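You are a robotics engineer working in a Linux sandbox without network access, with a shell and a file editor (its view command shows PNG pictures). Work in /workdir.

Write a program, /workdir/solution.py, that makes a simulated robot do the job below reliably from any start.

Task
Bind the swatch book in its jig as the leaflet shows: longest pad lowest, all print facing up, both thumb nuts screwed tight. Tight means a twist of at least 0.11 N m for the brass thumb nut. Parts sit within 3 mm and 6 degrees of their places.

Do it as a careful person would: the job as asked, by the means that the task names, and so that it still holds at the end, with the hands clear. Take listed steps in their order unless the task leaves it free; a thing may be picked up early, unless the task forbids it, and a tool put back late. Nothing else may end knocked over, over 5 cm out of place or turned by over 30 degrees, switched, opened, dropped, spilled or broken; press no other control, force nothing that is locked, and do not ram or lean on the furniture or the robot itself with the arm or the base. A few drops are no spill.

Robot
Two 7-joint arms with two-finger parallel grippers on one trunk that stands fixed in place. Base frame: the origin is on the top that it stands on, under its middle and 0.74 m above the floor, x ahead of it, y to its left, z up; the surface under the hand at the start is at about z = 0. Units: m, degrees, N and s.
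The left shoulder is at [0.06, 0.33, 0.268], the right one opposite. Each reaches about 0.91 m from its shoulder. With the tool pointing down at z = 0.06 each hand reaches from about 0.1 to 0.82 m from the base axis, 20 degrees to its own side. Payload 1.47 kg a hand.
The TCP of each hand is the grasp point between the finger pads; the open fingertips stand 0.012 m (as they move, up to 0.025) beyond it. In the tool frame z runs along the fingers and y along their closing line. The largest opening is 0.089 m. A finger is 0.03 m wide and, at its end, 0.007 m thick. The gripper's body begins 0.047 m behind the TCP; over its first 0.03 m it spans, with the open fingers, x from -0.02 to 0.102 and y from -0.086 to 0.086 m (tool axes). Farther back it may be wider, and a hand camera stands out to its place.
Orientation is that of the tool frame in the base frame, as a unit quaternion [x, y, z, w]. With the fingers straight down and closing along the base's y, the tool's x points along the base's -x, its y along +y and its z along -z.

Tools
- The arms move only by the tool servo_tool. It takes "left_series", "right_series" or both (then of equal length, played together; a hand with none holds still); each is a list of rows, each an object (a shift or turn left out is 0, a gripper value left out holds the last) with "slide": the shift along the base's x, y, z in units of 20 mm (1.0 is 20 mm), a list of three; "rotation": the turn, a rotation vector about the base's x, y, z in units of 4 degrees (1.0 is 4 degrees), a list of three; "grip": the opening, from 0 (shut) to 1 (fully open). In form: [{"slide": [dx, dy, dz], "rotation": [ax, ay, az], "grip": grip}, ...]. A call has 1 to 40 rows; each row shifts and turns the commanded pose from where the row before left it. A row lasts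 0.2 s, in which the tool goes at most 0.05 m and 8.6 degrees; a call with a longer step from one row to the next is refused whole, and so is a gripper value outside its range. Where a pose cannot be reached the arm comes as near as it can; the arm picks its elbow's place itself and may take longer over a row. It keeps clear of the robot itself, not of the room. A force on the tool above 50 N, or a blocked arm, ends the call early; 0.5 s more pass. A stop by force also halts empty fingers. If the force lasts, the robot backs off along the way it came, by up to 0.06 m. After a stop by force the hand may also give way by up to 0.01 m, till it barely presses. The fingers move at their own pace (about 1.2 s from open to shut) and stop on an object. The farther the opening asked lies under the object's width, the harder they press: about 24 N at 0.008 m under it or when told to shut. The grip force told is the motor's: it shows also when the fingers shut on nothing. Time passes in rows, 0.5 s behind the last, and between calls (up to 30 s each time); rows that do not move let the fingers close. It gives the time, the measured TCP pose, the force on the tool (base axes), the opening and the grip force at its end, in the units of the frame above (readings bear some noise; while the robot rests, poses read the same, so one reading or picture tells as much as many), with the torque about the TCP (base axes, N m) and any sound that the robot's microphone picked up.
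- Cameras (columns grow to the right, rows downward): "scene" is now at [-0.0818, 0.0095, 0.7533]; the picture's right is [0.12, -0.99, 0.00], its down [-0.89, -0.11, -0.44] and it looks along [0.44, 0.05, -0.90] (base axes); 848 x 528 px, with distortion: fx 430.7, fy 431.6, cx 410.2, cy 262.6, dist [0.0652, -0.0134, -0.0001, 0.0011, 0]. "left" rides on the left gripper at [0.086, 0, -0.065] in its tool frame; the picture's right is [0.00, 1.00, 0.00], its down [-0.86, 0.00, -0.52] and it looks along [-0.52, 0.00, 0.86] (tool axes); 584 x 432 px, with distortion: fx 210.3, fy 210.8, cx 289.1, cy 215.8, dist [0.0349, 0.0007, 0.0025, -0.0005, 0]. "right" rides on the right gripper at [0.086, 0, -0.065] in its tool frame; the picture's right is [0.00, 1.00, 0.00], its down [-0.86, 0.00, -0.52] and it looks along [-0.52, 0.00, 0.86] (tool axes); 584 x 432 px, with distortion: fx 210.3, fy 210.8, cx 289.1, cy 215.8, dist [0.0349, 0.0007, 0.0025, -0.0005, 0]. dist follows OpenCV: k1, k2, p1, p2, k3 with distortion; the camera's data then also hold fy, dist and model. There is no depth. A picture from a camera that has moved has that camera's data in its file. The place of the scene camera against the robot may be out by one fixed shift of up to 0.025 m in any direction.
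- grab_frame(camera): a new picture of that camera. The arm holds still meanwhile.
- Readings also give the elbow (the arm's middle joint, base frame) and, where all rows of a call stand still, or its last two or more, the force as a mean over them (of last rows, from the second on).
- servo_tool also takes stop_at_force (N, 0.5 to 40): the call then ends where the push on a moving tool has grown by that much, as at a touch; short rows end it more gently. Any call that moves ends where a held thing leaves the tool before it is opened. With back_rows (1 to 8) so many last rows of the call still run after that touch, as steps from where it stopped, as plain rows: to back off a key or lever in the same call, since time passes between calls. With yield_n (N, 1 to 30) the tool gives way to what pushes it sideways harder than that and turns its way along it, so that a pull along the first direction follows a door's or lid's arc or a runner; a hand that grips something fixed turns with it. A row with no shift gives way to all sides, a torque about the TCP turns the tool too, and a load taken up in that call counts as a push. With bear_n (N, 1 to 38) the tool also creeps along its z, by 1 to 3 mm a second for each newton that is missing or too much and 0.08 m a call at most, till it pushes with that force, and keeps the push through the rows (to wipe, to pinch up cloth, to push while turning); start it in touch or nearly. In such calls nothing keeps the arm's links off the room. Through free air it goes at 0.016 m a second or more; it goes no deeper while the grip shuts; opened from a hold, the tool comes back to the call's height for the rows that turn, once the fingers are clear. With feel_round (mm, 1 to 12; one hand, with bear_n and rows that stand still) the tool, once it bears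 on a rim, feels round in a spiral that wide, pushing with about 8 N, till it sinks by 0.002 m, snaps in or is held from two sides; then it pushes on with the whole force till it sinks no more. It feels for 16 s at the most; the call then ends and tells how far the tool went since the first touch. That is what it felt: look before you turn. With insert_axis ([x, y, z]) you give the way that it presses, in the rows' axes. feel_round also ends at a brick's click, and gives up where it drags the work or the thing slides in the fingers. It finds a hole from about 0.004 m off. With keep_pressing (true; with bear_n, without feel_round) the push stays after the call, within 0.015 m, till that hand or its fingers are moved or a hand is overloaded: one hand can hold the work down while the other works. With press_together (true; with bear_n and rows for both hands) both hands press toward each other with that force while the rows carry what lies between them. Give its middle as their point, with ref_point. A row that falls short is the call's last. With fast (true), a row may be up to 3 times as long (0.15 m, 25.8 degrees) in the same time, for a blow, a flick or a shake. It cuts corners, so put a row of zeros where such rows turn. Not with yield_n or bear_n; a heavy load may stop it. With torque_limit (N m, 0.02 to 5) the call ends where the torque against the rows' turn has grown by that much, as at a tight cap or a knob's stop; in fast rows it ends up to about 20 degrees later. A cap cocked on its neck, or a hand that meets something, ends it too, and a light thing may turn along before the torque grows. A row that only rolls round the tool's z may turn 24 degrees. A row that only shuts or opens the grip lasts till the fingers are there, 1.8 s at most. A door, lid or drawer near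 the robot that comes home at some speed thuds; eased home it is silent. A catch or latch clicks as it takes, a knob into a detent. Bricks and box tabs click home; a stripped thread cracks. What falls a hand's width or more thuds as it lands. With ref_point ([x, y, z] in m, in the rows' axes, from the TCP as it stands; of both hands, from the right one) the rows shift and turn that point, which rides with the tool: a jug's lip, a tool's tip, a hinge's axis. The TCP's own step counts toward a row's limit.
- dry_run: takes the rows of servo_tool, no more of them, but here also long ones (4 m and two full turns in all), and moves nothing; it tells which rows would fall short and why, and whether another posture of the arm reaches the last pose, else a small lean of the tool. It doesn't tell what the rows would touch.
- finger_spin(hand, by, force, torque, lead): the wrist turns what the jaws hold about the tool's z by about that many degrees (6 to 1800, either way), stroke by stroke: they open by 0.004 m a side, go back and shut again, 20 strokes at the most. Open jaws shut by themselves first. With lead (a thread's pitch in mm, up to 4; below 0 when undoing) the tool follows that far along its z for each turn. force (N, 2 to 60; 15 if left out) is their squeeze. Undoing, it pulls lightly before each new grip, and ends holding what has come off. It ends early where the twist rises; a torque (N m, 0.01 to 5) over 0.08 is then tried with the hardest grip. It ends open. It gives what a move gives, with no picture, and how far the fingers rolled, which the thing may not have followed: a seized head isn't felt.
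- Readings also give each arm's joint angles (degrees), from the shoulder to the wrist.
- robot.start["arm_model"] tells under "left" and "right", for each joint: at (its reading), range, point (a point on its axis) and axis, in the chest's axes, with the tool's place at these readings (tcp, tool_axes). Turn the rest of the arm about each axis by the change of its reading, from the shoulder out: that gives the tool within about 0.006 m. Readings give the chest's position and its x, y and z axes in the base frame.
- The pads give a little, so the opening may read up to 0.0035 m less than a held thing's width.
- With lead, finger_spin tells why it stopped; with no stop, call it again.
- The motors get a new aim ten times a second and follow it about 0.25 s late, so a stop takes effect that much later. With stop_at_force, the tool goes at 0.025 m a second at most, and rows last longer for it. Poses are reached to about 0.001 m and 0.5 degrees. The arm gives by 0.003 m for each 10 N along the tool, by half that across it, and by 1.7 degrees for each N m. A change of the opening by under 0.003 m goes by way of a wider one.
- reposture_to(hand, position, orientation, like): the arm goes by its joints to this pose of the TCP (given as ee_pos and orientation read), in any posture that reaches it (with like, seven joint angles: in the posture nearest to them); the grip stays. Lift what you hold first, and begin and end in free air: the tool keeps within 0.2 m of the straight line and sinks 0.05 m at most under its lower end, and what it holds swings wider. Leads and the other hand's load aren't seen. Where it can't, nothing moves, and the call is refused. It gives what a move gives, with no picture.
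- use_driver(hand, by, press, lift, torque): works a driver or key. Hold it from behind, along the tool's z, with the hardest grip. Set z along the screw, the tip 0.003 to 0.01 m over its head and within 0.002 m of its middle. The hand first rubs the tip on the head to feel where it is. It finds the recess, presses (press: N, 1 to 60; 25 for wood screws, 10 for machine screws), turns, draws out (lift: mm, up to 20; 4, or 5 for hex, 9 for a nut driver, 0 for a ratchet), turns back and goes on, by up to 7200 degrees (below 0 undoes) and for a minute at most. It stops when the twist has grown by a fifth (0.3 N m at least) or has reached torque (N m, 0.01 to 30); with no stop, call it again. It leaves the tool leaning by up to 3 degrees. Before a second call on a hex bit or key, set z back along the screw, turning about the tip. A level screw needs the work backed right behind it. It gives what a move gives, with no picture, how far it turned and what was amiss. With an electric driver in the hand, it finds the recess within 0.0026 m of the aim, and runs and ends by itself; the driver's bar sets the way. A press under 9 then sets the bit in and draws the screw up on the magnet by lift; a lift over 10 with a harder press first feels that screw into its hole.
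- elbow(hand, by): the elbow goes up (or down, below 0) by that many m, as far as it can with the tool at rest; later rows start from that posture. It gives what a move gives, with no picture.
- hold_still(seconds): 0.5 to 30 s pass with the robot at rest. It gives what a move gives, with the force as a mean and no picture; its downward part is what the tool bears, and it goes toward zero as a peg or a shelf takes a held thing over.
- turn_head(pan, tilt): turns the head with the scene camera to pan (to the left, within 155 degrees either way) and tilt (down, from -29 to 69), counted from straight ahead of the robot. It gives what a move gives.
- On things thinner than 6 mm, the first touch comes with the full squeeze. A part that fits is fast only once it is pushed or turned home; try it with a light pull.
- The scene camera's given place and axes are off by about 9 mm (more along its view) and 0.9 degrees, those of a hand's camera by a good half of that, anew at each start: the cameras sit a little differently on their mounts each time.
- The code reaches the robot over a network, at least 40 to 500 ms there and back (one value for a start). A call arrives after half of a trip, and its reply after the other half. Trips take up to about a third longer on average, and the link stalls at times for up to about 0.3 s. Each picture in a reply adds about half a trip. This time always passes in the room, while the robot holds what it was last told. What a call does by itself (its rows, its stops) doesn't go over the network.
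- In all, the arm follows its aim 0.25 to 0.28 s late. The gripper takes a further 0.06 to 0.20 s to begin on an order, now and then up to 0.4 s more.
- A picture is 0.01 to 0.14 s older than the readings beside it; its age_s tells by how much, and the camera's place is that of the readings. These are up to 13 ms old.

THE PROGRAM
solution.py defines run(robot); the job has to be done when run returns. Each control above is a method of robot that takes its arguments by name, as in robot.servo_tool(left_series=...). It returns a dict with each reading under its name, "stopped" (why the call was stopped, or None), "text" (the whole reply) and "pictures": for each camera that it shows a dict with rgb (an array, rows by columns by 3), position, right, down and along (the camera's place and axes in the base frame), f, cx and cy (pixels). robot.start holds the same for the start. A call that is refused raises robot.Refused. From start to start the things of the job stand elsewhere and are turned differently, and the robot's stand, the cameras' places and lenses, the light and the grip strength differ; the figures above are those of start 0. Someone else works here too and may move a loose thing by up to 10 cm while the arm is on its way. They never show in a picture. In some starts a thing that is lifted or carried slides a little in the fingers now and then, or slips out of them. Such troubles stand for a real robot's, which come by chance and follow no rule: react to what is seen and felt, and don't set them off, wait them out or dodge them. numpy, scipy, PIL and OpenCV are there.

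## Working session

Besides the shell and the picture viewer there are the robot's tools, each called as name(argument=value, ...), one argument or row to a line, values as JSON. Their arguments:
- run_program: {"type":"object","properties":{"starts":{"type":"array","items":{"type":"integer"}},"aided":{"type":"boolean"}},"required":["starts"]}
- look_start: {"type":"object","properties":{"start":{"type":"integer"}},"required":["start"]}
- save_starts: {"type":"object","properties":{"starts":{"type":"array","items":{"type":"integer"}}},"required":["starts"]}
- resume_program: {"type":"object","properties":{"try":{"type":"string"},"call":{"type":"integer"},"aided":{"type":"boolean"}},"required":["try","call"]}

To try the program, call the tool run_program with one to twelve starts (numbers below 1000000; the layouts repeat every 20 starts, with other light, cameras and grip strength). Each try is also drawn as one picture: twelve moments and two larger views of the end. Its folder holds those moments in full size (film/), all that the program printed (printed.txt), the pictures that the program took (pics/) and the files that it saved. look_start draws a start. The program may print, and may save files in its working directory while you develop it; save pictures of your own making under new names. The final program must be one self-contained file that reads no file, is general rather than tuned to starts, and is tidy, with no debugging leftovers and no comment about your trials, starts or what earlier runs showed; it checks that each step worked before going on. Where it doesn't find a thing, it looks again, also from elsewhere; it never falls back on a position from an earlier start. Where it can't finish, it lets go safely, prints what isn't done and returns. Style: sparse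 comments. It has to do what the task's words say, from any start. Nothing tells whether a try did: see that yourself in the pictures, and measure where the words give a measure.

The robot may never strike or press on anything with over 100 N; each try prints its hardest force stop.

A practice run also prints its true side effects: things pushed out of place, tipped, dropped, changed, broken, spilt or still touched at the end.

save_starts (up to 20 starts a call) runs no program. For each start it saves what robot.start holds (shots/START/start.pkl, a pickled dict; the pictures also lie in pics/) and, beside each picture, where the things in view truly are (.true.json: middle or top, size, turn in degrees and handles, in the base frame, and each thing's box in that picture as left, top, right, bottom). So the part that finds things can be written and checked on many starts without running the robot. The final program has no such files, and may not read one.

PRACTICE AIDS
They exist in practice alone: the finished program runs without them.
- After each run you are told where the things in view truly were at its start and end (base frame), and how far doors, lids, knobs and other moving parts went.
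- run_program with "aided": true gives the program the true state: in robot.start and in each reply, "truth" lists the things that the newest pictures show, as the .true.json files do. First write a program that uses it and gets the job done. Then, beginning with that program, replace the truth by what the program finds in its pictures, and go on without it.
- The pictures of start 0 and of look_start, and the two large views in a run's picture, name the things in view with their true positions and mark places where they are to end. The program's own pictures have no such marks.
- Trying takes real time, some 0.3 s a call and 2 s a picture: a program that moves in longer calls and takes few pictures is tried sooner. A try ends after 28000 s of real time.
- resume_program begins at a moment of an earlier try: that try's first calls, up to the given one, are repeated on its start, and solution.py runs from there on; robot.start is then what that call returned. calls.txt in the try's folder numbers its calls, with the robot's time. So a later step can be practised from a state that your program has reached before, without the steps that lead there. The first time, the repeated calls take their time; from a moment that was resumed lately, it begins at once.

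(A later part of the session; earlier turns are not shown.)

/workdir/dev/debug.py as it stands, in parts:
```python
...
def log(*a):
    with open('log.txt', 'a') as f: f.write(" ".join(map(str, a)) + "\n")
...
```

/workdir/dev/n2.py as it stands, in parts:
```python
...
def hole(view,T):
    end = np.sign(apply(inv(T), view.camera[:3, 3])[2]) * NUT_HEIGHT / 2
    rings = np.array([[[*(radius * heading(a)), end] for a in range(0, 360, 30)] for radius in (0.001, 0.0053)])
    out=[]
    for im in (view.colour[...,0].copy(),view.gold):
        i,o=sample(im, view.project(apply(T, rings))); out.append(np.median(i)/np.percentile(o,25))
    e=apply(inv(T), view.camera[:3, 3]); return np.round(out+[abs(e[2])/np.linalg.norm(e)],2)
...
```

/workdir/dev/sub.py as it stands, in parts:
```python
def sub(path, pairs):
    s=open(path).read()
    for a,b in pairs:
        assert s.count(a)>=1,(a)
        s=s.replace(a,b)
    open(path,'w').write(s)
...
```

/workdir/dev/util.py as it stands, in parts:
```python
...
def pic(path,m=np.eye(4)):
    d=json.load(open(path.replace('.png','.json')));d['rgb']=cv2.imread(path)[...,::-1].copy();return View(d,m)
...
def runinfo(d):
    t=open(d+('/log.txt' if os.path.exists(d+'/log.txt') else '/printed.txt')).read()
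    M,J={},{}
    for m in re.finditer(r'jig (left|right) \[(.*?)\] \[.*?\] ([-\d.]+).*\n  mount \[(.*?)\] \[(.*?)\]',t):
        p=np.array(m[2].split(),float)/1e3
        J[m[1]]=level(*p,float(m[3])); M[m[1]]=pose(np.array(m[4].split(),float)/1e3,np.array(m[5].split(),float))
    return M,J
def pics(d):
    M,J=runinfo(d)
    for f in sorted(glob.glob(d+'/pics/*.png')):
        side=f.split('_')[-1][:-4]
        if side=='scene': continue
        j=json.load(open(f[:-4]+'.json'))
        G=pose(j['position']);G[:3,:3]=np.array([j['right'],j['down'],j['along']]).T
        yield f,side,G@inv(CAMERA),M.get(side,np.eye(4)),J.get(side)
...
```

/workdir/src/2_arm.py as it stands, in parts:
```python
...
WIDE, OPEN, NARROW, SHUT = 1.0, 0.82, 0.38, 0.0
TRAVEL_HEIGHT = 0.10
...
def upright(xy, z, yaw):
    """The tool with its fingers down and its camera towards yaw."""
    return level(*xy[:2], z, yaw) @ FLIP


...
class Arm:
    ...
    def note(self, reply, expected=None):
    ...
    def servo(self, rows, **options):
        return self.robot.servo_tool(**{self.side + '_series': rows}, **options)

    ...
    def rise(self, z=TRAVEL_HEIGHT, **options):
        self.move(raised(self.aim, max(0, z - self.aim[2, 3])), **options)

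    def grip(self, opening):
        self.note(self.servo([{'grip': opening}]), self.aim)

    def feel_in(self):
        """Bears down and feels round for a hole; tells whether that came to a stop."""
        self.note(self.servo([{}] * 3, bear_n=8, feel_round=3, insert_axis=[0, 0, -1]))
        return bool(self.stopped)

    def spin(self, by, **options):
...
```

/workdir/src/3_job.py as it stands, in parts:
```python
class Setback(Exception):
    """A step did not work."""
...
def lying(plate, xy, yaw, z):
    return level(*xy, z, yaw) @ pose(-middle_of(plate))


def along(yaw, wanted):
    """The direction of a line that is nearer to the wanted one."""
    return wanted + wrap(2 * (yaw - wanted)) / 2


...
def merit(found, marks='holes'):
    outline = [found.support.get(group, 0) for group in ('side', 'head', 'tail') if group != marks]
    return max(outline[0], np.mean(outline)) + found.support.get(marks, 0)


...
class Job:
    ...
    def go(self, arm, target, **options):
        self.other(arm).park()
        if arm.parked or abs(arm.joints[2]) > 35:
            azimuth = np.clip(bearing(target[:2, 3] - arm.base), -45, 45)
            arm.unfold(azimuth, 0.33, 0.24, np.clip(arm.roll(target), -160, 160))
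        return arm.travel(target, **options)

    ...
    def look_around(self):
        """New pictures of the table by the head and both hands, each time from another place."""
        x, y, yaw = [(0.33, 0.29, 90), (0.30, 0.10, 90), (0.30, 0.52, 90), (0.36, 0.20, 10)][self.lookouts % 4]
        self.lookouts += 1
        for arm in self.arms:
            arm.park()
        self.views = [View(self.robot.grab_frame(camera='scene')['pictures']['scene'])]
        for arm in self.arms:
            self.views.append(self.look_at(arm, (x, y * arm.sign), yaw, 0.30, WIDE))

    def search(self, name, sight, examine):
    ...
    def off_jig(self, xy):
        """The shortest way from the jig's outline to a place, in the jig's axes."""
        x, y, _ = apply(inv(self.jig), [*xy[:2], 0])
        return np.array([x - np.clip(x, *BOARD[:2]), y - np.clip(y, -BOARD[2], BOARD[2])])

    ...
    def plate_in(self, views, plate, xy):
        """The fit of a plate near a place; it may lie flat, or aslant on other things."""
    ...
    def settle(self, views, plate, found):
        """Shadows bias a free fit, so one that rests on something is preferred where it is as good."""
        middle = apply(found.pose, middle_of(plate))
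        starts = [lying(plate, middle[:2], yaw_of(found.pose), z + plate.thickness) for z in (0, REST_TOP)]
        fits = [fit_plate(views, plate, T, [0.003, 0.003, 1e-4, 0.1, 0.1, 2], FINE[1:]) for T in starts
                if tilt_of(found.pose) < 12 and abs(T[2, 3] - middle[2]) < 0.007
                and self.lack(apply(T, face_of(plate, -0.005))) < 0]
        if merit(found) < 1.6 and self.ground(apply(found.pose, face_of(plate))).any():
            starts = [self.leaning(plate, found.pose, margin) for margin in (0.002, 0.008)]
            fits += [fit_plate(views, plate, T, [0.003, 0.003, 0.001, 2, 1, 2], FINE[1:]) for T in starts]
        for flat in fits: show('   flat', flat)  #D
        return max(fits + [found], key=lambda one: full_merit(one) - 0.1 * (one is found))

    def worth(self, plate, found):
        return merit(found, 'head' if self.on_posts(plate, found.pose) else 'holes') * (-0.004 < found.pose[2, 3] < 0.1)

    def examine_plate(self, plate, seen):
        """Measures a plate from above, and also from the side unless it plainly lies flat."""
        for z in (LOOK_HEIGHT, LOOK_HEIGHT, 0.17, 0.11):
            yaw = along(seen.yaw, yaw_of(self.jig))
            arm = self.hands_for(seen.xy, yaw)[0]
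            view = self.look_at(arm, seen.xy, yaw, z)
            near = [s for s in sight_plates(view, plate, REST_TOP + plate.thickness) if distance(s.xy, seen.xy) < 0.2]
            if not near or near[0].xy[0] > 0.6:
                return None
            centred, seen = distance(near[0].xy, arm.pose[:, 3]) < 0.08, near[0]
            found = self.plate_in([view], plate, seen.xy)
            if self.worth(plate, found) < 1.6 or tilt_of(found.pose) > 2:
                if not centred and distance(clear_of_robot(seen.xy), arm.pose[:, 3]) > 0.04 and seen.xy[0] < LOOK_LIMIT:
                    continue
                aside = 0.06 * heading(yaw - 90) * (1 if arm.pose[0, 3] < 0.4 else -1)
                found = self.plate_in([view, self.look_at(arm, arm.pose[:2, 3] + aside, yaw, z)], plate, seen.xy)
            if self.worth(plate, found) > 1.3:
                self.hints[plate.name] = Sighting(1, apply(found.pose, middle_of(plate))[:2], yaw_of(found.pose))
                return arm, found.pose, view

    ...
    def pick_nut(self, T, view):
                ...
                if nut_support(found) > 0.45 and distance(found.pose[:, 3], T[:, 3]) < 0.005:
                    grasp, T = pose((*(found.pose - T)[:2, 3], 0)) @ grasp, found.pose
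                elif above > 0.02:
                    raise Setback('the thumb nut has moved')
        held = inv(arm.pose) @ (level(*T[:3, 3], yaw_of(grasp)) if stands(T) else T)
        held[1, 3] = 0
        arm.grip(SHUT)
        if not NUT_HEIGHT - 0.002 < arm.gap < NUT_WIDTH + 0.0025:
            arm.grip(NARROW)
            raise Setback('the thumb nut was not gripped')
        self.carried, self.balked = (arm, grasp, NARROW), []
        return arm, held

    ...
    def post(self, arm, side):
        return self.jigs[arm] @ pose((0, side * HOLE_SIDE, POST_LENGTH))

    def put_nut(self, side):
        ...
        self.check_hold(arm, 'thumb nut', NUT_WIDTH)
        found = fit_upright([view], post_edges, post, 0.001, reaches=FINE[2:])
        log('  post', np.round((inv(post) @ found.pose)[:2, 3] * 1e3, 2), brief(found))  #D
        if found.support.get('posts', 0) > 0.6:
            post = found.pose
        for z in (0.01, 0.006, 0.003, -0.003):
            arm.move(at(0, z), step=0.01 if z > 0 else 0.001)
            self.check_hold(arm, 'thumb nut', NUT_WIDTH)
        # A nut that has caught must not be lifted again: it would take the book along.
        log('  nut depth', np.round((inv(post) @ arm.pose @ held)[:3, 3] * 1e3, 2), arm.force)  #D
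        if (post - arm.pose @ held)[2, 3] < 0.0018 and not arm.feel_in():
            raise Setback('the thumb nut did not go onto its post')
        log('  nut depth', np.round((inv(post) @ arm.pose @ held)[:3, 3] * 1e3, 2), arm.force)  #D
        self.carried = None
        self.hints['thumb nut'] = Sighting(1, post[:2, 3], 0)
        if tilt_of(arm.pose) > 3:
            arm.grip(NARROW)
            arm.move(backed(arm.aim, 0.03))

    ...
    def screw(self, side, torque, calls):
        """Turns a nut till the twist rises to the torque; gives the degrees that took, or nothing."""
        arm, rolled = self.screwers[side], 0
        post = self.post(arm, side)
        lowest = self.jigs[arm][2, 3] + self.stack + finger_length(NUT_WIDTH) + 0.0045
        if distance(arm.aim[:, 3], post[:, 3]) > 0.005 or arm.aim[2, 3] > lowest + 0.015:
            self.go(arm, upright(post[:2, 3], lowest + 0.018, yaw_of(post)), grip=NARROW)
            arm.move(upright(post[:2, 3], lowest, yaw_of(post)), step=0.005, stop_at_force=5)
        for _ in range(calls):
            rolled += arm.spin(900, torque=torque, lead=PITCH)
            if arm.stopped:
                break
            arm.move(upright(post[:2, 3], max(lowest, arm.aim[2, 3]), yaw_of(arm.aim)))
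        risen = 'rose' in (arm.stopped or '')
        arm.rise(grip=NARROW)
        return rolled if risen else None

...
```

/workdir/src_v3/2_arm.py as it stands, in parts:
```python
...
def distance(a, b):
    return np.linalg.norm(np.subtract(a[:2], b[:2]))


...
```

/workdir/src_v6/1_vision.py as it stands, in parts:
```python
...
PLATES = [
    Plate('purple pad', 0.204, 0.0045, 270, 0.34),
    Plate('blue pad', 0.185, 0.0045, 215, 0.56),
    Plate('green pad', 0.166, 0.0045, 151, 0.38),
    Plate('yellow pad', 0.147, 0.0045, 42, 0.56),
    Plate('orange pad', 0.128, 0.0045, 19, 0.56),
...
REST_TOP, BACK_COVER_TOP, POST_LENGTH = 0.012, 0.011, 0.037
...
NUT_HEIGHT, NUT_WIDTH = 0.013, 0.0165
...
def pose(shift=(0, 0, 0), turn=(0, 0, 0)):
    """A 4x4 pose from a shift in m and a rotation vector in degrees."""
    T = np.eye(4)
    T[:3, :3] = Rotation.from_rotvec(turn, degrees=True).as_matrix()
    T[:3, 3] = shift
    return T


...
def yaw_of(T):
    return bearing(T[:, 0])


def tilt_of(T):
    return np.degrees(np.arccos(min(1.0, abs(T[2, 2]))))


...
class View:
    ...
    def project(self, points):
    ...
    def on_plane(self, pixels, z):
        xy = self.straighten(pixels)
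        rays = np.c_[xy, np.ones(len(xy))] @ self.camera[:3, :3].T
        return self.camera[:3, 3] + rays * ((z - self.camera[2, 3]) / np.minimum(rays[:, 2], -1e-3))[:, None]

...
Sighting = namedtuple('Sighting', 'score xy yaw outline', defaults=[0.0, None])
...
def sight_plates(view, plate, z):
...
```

View /workdir/v/a.png

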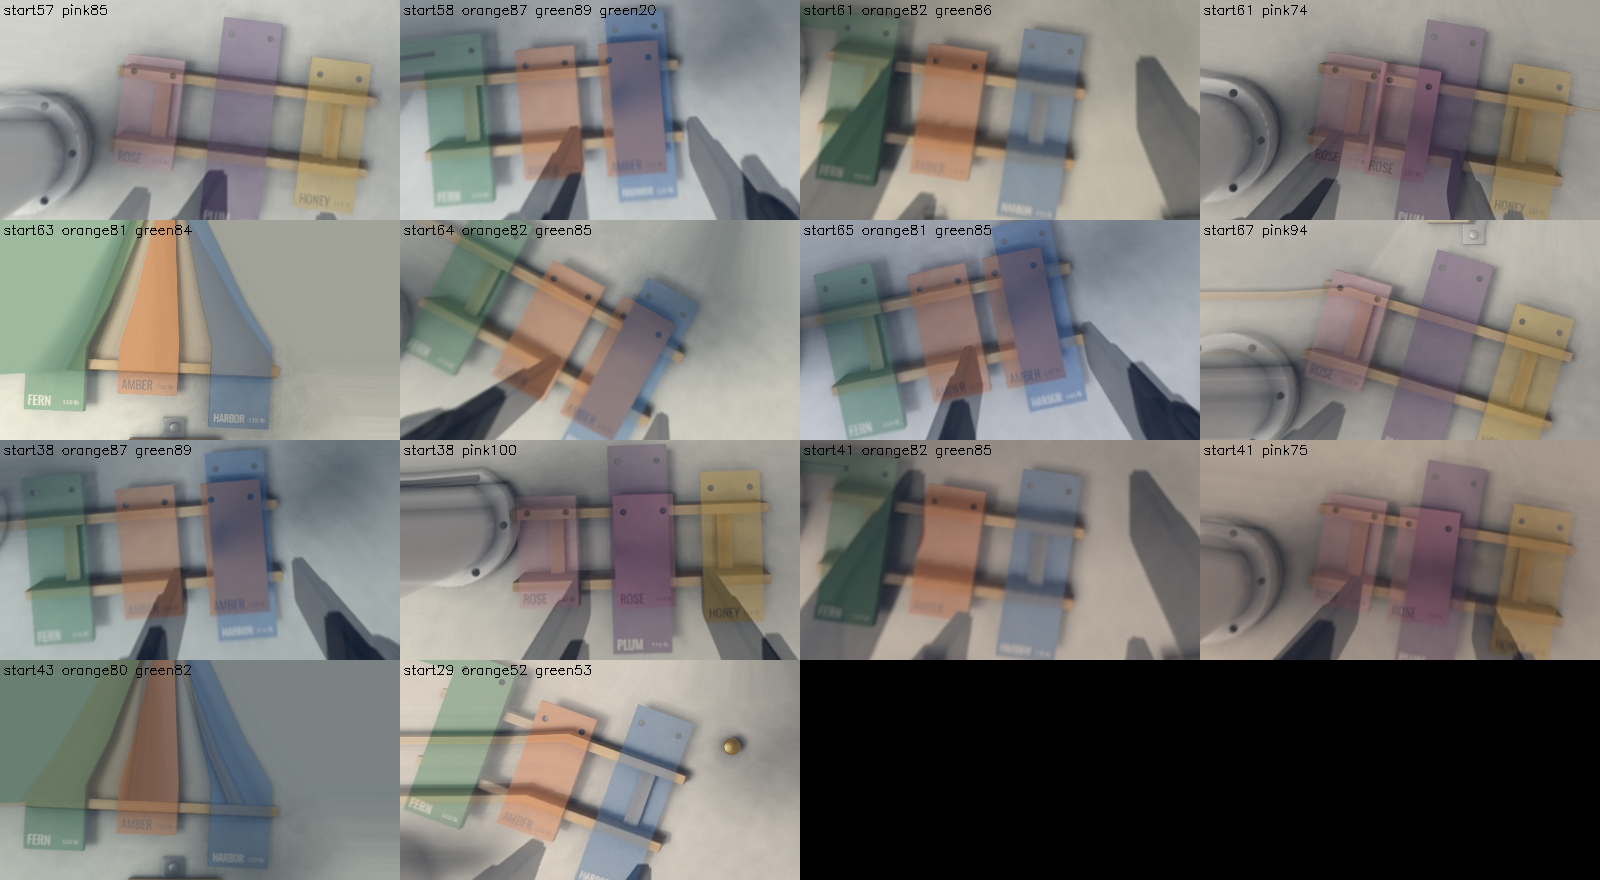

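View /workdir/v/b.png

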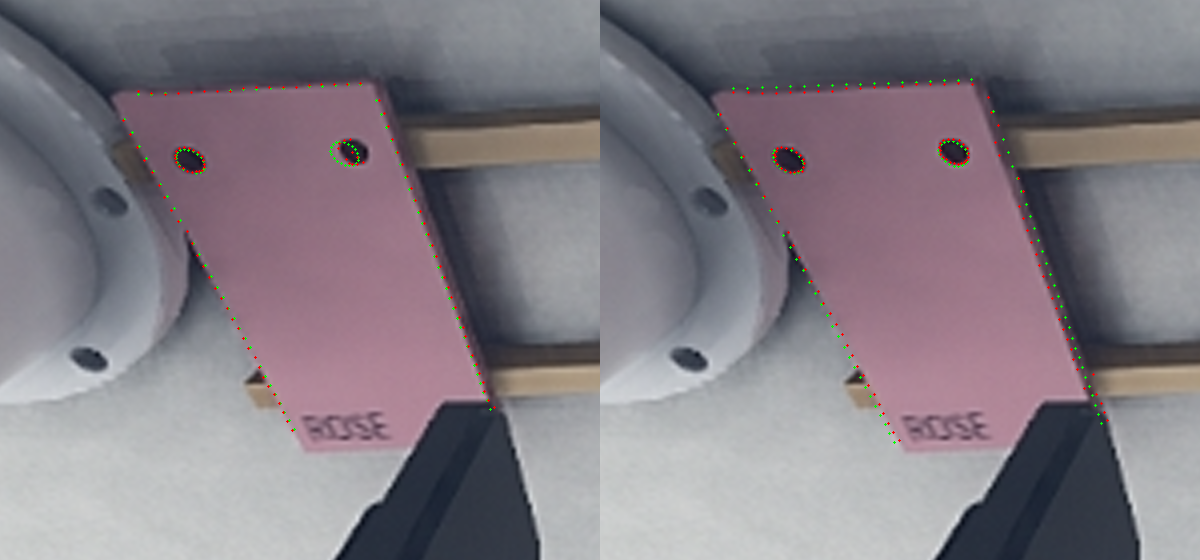

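```bash
cd /workdir; python3 - <<'E'
import glob,re,numpy as np
n=0; D=[]
for d in sorted(glob.glob('runs/0[3-5]*')):
    try: L=open(d+'/log.txt').read().split('\n')
    except: continue
    i=0
    while i<len(L):
        m=re.match(r'  nut depth \[(.*?)\] \[(.*?)\]',L[i])
        if m:
            z=float(m[1].split()[2]); n+=1; D.append(z)
            j=next((j for j in range(i+1,min(i+4,len(L))) if 'nut depth' in L[j] or 'SETBACK' in L[j]),i)
            if z>-1.8:
                k=next((k for k in range(j,len(L)) if 'SETBACK' in L[k] or 'rose to' in L[k]),j)
                print(d[5:],' | '.join(re.sub(r' +',' ',x).replace('nut depth','').replace("'stopped",'')[:150] for x in L[i:j+1])[:290],'=>',L[k][:45] if 'SETB' in L[k] else 'ok')
            i=j
        i+=1
print(n,np.percentile(D,[1,5,25,50,75,90]))
E
cut -c1-60 runs/057_start60/calls.txt | awk '$2>645 && $2<680'
```

```text
041_start26   [-1.27 0.36 0.01] [ 1.2 -0.4 4.9] |  right 496.5 [ 0.3308 -0.0292 0.076 ] [-0.6 -1.1 1.7] [ in row 3 (right hand): it sank and bears again, or is held from two sides; the commanded pose  |   [ 1.59 -1.72 -1.27] [-0.6 -1.1 1.7] => ok
041_start32   [ 0.94 -1.33 -0.41] [-1.2 -0.6 3.4] |  right 1108.3 [0.2881 0.0599 0.0726] [0.6 0.3 1. ] [ in row 3 (right hand): it sank and bears again, or is held from two sides; the commanded pose is  |   [ 0.37 2.24 -4.21] [0.6 0.3 1. ] => ok
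042_start43   [-0.12 -1.21 -0.46] [-3.1 1.6 8.6] |  left 678.5 [0.2908 0.1618 0.071 ] [-0.1 0.5 0.5] [ in row 3 (left hand): it sank and bears again, or is held from two sides; the commanded pose is no |   [ 2.1 0.52 -6.46] [-0.1 0.5 0.5] => ok
047_start34   [ 0.81 -1.92 -0.28] [-2.6 -0.5 7.6] |  right 1556.9 [ 0.288 -0.14 0.0727] [0. 0.8 1.4] [ in row 3 (right hand): it sank and bears again, or is held from two sides; the commanded pose is no |   [-1.14 1.85 -2.87] [0. 0.8 1.4] => ok
047_start8   [ 1.05 0.72 -0.22] [-1.1 -0.6 6.1] |  right 1258.9 [0.3292 0.0599 0.0752] [ 0. -2.3 0.8] [ in row 3 (right hand): it sank and bears again, or is held from two sides; the commanded pose is |   [ 0.58 0.36 -2.92] [ 0. -2.3 0.8] => ok
047_start8   [ 0.91 0.09 -0.46] [-1.2 -1.9 7.6] |  right 1508.4 [0.2887 0.0711 0.0759] [ 0.8 -0.5 1.1] [ in row 3 (right hand): it sank and bears again, or is held from two sides; the commanded pose i |   [ 2.46 2.91 -1.95] [ 0.8 -0.5 1.1] => ok
049_start54   [ 0.68 -1.18 -0.53] [ 1. -0.7 4.9] |  right 651.9 [ 0.2922 -0.1436 0.0738] [-0.6 -0.3 0.9] [ in row 3 (right hand): it sank and bears again, or is held from two sides; the commanded pose  |   [-0.96 -0.99 -2.93] [-0.6 -0.3 0.9] => ok
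056_start49   [ 0.32 -0.14 -0.66] [-2.1 -1.1 5.8] |  right 864.3 [ 0.2795 -0.0858 0.0743] [-1.2 0.5 0.5] [ in row 3 (right hand): it sank and bears again, or is held from two sides; the commanded pose i |   [-0.84 -0.76 -2.4 ] [-1.2 0.5 0.5] => ok
056_start54   [-0.14 -0.55 -1.77] [-1.4 -1.9 5.1] |  right 919.8 [ 0.3285 -0.1424 0.0757] [0.5 0.3 1.4] [ in row 3 (right hand): it sank and bears again, or is held from two sides; the commanded pose is |   [-0.95 0.89 -1.37] [0.5 0.3 1.4] => ok
056_start54   [ 1.02 -1.46 -0.37] [-0.5 -1.8 4.4] |  right 1190.4 [ 0.2889 -0.1407 0.0752] [0.6 0.1 2.2] [ in row 3 (right hand): it sank and bears again, or is held from two sides; the commanded pose i |   [ 0.28 1.5 -2.98] [0.6 0.1 2.2] => ok
057_start57   [ 1.38 -1.08 -0.26] [ 0.2 -1.6 3.8] |  right 882.4 [0.2898 0.1096 0.0719] [ 0.2 -1.2 0.2] [ in row 3 (right hand): it sank and bears again, or is held from two sides; the commanded pose is |   [-0.38 0.35 -3.56] [ 0.2 -1.2 0.2] => ok
057_start60   [ 0.69 0.08 -0.48] [-0.8 -0.5 5.1] | SETBACK the thumb nut did not go onto its post => SETBACK the thumb nut did not go onto its pos
057_start61   [-0.43 -1.16 -0.35] [-2.4 1.8 7.8] |  left 499.4 [0.2793 0.1081 0.0727] [-1.2 -0.6 0.5] [ in row 3 (left hand): it sank and bears again, or is held from two sides; the commanded pose is n |   [-0.75 0.37 -4.34] [-1.2 -0.6 0.5] => ok
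057_start64   [-0.28 0.56 -1.7 ] [ 0. -2. 0.2] |  left 450.2 [0.3283 0.1097 0.074 ] [-0.9 2.3 0.9] [ in row 3 (left hand): it sank and bears again, or is held from two sides; the commanded pose is no |   [-1.48 1.14 -3.7 ] [-0.9 2.3 0.9] => ok
057_start67   [ 0.06 -0.47 0.46] [-0.5 0.7 9. ] |  left 780.7 [0.2898 0.0575 0.0778] [0.8 0.9 1.4] [ in row 3 (left hand): it sank and bears again, or is held from two sides; the commanded pose is now |   [-0.95 0.8 0.76] [0.8 0.9 1.4] => ok
90 [-2.9032 -2.8565 -2.5775 -2.425  -2.1775 -0.46  ]
307 648.8 s servo_tool
308 649.0 s grab_frame
309 650.6 s servo_tool
310 651.7 s servo_tool
311 652.9 s servo_tool
312 655.0 s servo_tool
313 671.9 s servo_tool
314 673.6 s servo_tool
```

```bash
cd /workdir; python3 - <<'E'
import sys; sys.path.insert(0,'dev')
from sub import *
sub('src/2_arm.py', [
('''        """Bears down and feels round for a hole; tells whether that came to a stop."""
        self.note(self.servo([{}] * 3, bear_n=8, feel_round=3, insert_axis=[0, 0, -1]))
        return bool(self.stopped)
''', '''        """Bears down and feels round for a hole."""
        self.note(self.servo([{}] * 3, bear_n=8, feel_round=3, insert_axis=[0, 0, -1]))
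'''),
])
sub('src/3_job.py', [
("""        # A nut that has caught must not be lifted again: it would take the book along.
        log('  nut depth', np.round((inv(post) @ arm.pose @ held)[:3, 3] * 1e3, 2), arm.force)  #D
        if (post - arm.pose @ held)[2, 3] < 0.0018 and not arm.feel_in():
            raise Setback('the thumb nut did not go onto its post')
        log('  nut depth', np.round((inv(post) @ arm.pose @ held)[:3, 3] * 1e3, 2), arm.force)  #D
        self.carried = None
        self.hints['thumb nut'] = Sighting(1, post[:2, 3], 0)
""", """        # From here on the nut may have caught, and lifting it would take the book along.
        self.carried = None
        self.hints['thumb nut'] = Sighting(1, post[:2, 3], 0)
        log('  nut depth', np.round((inv(post) @ arm.pose @ held)[:3, 3] * 1e3, 2), arm.force)  #D
        if (post - arm.pose @ held)[2, 3] < 0.0018:
            arm.feel_in()
        log('  nut depth', np.round((inv(post) @ arm.pose @ held)[:3, 3] * 1e3, 2), arm.force)  #D
"""),
("""            self.go(arm, upright(post[:2, 3], lowest + 0.018, yaw_of(post)), grip=NARROW)
""", """            arm.grip(NARROW)
            self.go(arm, upright(post[:2, 3], lowest + 0.018, yaw_of(post)))
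"""),
("""        for arm in self.arms:
            if arm.aim[2, 3] < TRAVEL_HEIGHT - 0.01:
                arm.rise()
""", """        for arm in self.arms:
            if abs(arm.gap - NUT_WIDTH) < 0.004:
                arm.grip(NARROW)
            if arm.aim[2, 3] < TRAVEL_HEIGHT - 0.01:
                arm.rise()
"""),
("""        starts = [lying(plate, middle[:2], yaw_of(found.pose), z + plate.thickness) for z in (0, REST_TOP)]
""", """        places = views[0].on_plane(views[0].project(middle), np.array([0, REST_TOP]) + plate.thickness)
        starts = [lying(plate, place[:2], yaw_of(found.pose), place[2]) for place in places]
"""),
("abs(T[2, 3] - middle[2]) < 0.007", "abs(T[2, 3] - middle[2]) < 0.016"),
('''        """Measures a plate from above, and also from the side unless it plainly lies flat."""''',
 '''        """Measures a plate from above, and also from the side unless it plainly lies flat on a rest."""'''),
("""            if self.worth(plate, found) < 1.6 or tilt_of(found.pose) > 2:
""", """            if self.worth(plate, found) < 1.6 or tilt_of(found.pose) > 2 or found.pose[2, 3] < REST_TOP:
"""),
])
E
./build.sh; cat > dev/refit.py <<'E'
# every first look at a plate in these runs: the height and support that the present code finds
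import sys; sys.path.insert(0,'/workdir/dev')
from util import *
from multiprocessing import Pool
log=lambda *a:None
def one(d):
    M,J=runinfo(d); out=[]
    job=Job.__new__(Job); job.jigs={'r':J['right']}; job.fastened=set(); job.bound=[]
    for f,side,T,m,j in pics(d):
        if abs(T[2,3]-0.13)<0.005:
            v=pic(f,m)
            for plate in PLATES[:6]:
                for s in sight_plates(v,plate,0.0165)[:1]:
                    if s.score>0.6 and distance(s.xy,T[:,3])<0.17 and np.linalg.norm(job.off_jig(s.xy))>0.05 and s.xy[0]<0.56:
                        F=job.plate_in([v],plate,s.xy)
                        out.append((d[-7:],os.path.basename(f),plate.name,round(distance(s.xy,T[:,3]),2),round(F.pose[2,3]*1e3,1),round(tilt_of(F.pose),1),round(merit(F),2)))
    return out
with Pool(4) as p: R=sum(p.map(one,sys.argv[1:]),[])
print(len(R))
for r in R:
    if abs(r[4]-16.5)>0.3 or r[6]<1.6: print(r)
E
nproc; timeout 550 python3 dev/refit.py runs/057_start{58,59,63,65,66}
```

```text
2
  hover1 [243.7 -94.7  16.6] [-0.3 -0.3] 90.6 he1.00 ho1.00 si0.97
   flat [ 242.6 -101.2    4.5] [0. 0.] 90.8 he0.00 ho0.20 si0.48
   flat [243.7 -94.7  16.5] [ 0. -0.] 90.6 he1.00 ho1.00 si0.95
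  hover1 [ 337.2 -123.2   10.4] [-3.4 -0.7] 91.1 he1.00 ho1.00 si0.98
   flat [ 341.  -124.3    4.5] [-0.  0.] 90.3 he1.00 ho0.62 si0.93
   flat [ 334.4 -122.3   16.5] [ 0. -0.] 90.8 he0.94 ho1.00 si0.92
  hover1 [ 150.4 -145.4    9.3] [ 4.7 -1.8] 89.5 he0.89 ho1.00 si1.00
   flat [ 147.1 -147.3    4.5] [0. 0.] 90.7 he1.00 ho0.38 si1.00
   flat [ 153.7 -143.6   16.5] [-0. -0.] 90.2 he0.83 ho1.00 si1.00
  hover1 [378.5 378.3  16.4] [ 1.5 -0.1] 87.5 he1.00 ho1.00 si0.98
   flat [378.1 371.2   4.5] [0. 0.] 87.5 he0.00 ho0.17 si0.47
   flat [378.4 378.3  16.5] [ 0. -0.] 87.5 he1.00 ho1.00 si0.98
  hover1 [284.1 352.4  10.1] [ 3.2 -1.1] 86.6 he0.94 ho1.00 si0.97
   flat [280.4 351.    4.5] [0. 0.] 87.5 he1.00 ho0.55 si1.00
   flat [287.1 353.8  16.5] [-0. -0.] 87.1 he1.00 ho1.00 si0.87
  hover1 [196.1 376.7  12.3] [ 1.6 -0.6] 86.9 he0.89 ho0.95 si0.87
   flat [191.4 376.5   4.5] [0. 0.] 87.7 he0.72 ho0.57 si0.95
   flat [198.1 376.8  16.5] [-0. -0.] 87.2 he0.94 ho0.95 si0.75
  hover1 [287.3 353.7  16.5] [0.  0.2] 87.4 he1.00 ho1.00 si0.98
   flat [288.8 352.2   4.5] [-0.  0.] 86.7 he0.89 ho0.60 si0.20
   flat [287.3 353.7  16.5] [0. 0.] 87.4 he1.00 ho1.00 si0.98
  hover1 [194.8 376.6  10.3] [ 2.1 -0.6] 87.0 he1.00 ho0.93 si0.98
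   flat [191.1 376.1   4.5] [0. 0.] 87.5 he1.00 ho0.60 si0.95
   flat [198.1 377.   16.5] [-0. -0.] 87.1 he1.00 ho1.00 si0.82
  hover1 [287.2 353.6  16. ] [-0.3  1.5] 87.4 he1.00 ho1.00 si1.00
   flat [287.4 351.    4.5] [-0.  0.] 87.5 he1.00 ho0.40 si0.15
   flat [287.3 353.7  16.5] [-0.  0.] 87.4 he0.89 ho1.00 si0.98
  hover1 [198.1 376.7  16.6] [-1.3 -0.3] 87.0 he0.89 ho0.95 si0.78
   flat [191.6 376.9   4.5] [0. 0.] 87.4 he0.00 ho0.25 si0.90
   flat [198.3 376.7  16.5] [-0. -0.] 87.3 he0.94 ho1.00 si0.58
  hover1 [366.6 348.3  15.8] [-0.7 -0.3] 88.2 he0.94 ho1.00 si0.73
   flat [372.9 347.7   4.5] [-0.  0.] 87.7 he1.00 ho0.55 si0.87
   flat [366.2 348.4  16.5] [-0.  0.] 88.0 he1.00 ho1.00 si0.75
  hover1 [281.6 370.5  16.7] [0.3 0.1] 87.5 he0.94 ho1.00 si1.00
   flat [281.6 370.5  16.5] [0. 0.] 87.5 he0.94 ho1.00 si1.00
  hover1 [368.4 347.5  12.1] [-3.7 -1.2] 88.8 he1.00 ho1.00 si0.82
   flat [372.9 345.6   4.5] [-0.  0.] 87.7 he1.00 ho0.57 si0.93
   flat [366.6 348.3  16.5] [-0. -0.] 88.1 he1.00 ho1.00 si0.80
  hover1 [ 334.1 -122.4   16. ] [-1. -0.] 90.6 he1.00 ho1.00 si1.00
   flat [ 334.6 -125.     4.5] [-0.  0.] 90.6 he0.00 ho0.15 si0.23
   flat [ 334.2 -122.4   16.5] [-0.  0.] 90.6 he1.00 ho1.00 si1.00
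  hover1 [ 151. -144.   13.] [ 1.3 -0.1] 90.4 he0.83 ho1.00 si0.88
   flat [ 141.5 -145.4    4.5] [-0.  0.] 90.5 he0.94 ho0.60 si0.98
   flat [ 154.1 -143.4   16.5] [0. 0.] 90.5 he0.78 ho1.00 si0.88
  hover1 [366.4 348.1  16.3] [-0.  1.] 87.9 he0.89 ho1.00 si1.00
   flat [366.8 345.5   4.5] [0. 0.] 87.7 he1.00 ho0.47 si0.15
   flat [366.4 348.1  16.5] [-0.  0.] 87.9 he1.00 ho1.00 si1.00
  hover1 [365.7 347.2  16.9] [0.5 0.1] 87.8 he1.00 ho1.00 si1.00
   flat [368.2 344.    4.5] [-0. -0.] 87.7 he0.00 ho0.10 si0.18
   flat [365.7 347.2  16.5] [0. 0.] 87.8 he1.00 ho1.00 si1.00
  hover1 [ 154.7 -144.7   15.6] [ 5.9 -0.7] 90.3 he0.56 ho0.62 si1.00
   flat [ 152.7 -151.2    4.5] [0. 0.] 90.5 he1.00 ho0.23 si0.55
   flat [ 154.3 -143.2   16.5] [-0. -0.] 90.5 he0.17 ho1.00 si1.00
  hover1 [ 456.5 -150.7   16. ] [-1.6  0. ] 86.1 he1.00 ho0.97 si0.93
   flat [ 455.1 -157.1    4.5] [0. 0.] 86.3 he0.00 ho0.25 si0.65
   flat [ 456.6 -150.7   16.5] [-0. -0.] 86.2 he1.00 ho1.00 si0.97
  hover1 [ 546.6 -186.2   11.3] [-3.5 -1.4] 87.0 he1.00 ho1.00 si0.98
   flat [ 550.2 -187.8    4.5] [-0. -0.] 86.2 he1.00 ho0.50 si0.95
   flat [ 544.7 -185.2   16.5] [ 0. -0.] 86.5 he1.00 ho1.00 si0.95
  hover1 [ 359.3 -194.1    8.4] [ 4.6 -1.3] 85.2 he1.00 ho1.00 si0.98
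   flat [ 356.3 -195.5    4.5] [0. 0.] 86.1 he1.00 ho0.50 si1.00
   flat [ 363.3 -192.3   16.5] [-0.  0.] 85.6 he0.89 ho1.00 si0.93
  hover1 [358.5 444.4  16.3] [1.  0.3] 101.9 he1.00 ho1.00 si0.98
   flat [360.1 437.4   4.5] [-0.  0.] 101.9 he0.00 ho0.23 si0.58
   flat [358.4 444.3  16.5] [0. 0.] 101.9 he1.00 ho1.00 si1.00
  hover1 [274.1 396.2  11. ] [ 3.  -1.2] 101.1 he1.00 ho1.00 si0.97
   flat [271.  393.7   4.5] [0. 0.] 101.8 he0.94 ho0.53 si0.98
   flat [276.1 397.9  16.5] [-0. -0.] 101.5 he1.00 ho1.00 si0.92
  hover1 [182.6 398.   13.6] [-0.2 -0.1] 101.7 he1.00 ho0.88 si0.93
   flat [177.9 398.1   4.5] [0. 0.] 102.0 he1.00 ho0.50 si0.92
   flat [184.2 398.   16.5] [-0. -0.] 101.7 he1.00 ho0.97 si0.77
  hover1 [276.1 398.   15.9] [ 0.1 -0. ] 101.9 he1.00 ho1.00 si1.00
   flat [276.4 396.9   4.5] [-0.  0.] 101.5 he0.00 ho0.28 si0.13
   flat [276.  398.1  16.5] [ 0. -0.] 101.9 he1.00 ho1.00 si1.00
  hover1 [182.3 397.3  11.4] [ 2.5 -1.3] 101.0 he0.83 ho1.00 si0.90
   flat [178.2 396.1   4.5] [0. 0.] 102.0 he1.00 ho0.55 si0.97
   flat [184.6 398.2  16.5] [-0. -0.] 101.6 he0.94 ho1.00 si0.68
  hover1 [276.4 397.8  16. ] [-0.2  1.4] 101.9 he0.94 ho1.00 si1.00
   flat [277.2 395.6   4.5] [0. 0.] 101.8 he1.00 ho0.35 si0.47
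   flat [276.4 397.9  16.5] [-0.  0.] 101.9 he1.00 ho1.00 si1.00
  hover1 [183.  398.1  13.3] [ 0.4 -0.2] 101.6 he1.00 ho0.93 si0.93
   flat [178.3 397.9   4.5] [0. 0.] 102.0 he1.00 ho0.45 si0.92
   flat [184.6 398.2  16.5] [-0. -0.] 101.6 he0.94 ho0.97 si0.77
  hover1 [350.7 414.2  13.5] [-0.6  0.1] 101.5 he1.00 ho0.93 si0.93
   flat [355.4 415.1   4.5] [-0.  0.] 101.1 he1.00 ho0.55 si0.90
   flat [349.3 413.9  16.5] [ 0. -0.] 101.6 he1.00 ho1.00 si0.80
  hover1 [267.  414.6  16.3] [-0.3  0.1] 102.1 he1.00 ho1.00 si0.95
   flat [267.9 409.5   4.5] [0. 0.] 102.0 he0.00 ho0.28 si0.50
   flat [267.  414.6  16.5] [-0.  0.] 102.1 he1.00 ho1.00 si0.95
  hover1 [351.  413.5  12.6] [-2.4 -0.8] 101.9 he1.00 ho1.00 si0.95
   flat [355.6 412.8   4.5] [-0.  0.] 101.1 he0.94 ho0.62 si0.80
   flat [349.4 413.7  16.5] [-0.  0.] 101.4 he1.00 ho1.00 si0.90
  hover1 [ 544.6 -185.2   16.2] [-1.   0.6] 86.0 he1.00 ho1.00 si1.00
   flat [ 548.1 -186.9    4.5] [-0.  0.] 85.9 he0.94 ho0.55 si0.40
   flat [ 544.6 -185.1   16.5] [-0.  0.] 86.2 he1.00 ho1.00 si1.00
  hover1 [ 353.2 -194.1    4.4] [1.7 0.4] 86.3 he1.00 ho0.65 si0.98
   flat [ 352.9 -194.3    4.5] [0. 0.] 86.1 he1.00 ho0.60 si1.00
   flat [ 363.  -191.9   16.5] [-0. -0.] 85.4 he0.72 ho0.97 si0.72
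  hover1 [349.5 413.4  16.3] [-0.7  0.9] 101.4 he1.00 ho1.00 si1.00
   flat [350.  410.6   4.5] [0. 0.] 101.2 he0.83 ho0.33 si0.33
   flat [349.6 413.5  16.5] [-0.  0.] 101.3 he1.00 ho1.00 si1.00
  hover1 [ 363.4 -192.7   16.4] [-0.6  1.9] 86.2 he1.00 ho1.00 si0.98
   flat [ 363.4 -196.     4.5] [0. 0.] 86.2 he1.00 ho0.38 si0.17
   flat [ 363.5 -192.7   16.5] [-0.  0.] 86.1 he1.00 ho1.00 si0.98
76
('start58', '052_right.png', 'pink pad', np.float64(0.12), np.float64(4.5), np.float64(0.0), 1.68)
('start58', '133_left.png', 'green pad', np.float64(0.09), np.float64(9.9), np.float64(3.5), 1.95)
('start58', '142_left.png', 'green pad', np.float64(0.09), np.float64(11.7), np.float64(2.3), 2.0)
('start58', '278_right.png', 'pink pad', np.float64(0.13), np.float64(4.5), np.float64(0.0), 1.65)
('start59', '053_right.png', 'yellow pad', np.float64(0.08), np.float64(10.5), np.float64(3.7), 1.98)
('start59', '168_left.png', 'orange pad', np.float64(0.02), np.float64(15.7), np.float64(1.5), 1.98)
('start65', '052_right.png', 'pink pad', np.float64(0.1), np.float64(8.4), np.float64(4.7), 1.98)
('start65', '114_left.png', 'green pad', np.float64(0.09), np.float64(11.4), np.float64(2.8), 1.9)
('start65', '124_left.png', 'green pad', np.float64(0.09), np.float64(13.3), np.float64(0.5), 1.86)
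('start65', '168_right.png', 'pink pad', np.float64(0.14), np.float64(4.5), np.float64(0.0), 1.6)
('start66', '054_right.png', 'pink pad', np.float64(0.09), np.float64(10.2), np.float64(4.0), 2.0)
('start66', '226_right.png', 'pink pad', np.float64(0.01), np.float64(16.8), np.float64(1.7), 2.0)
```

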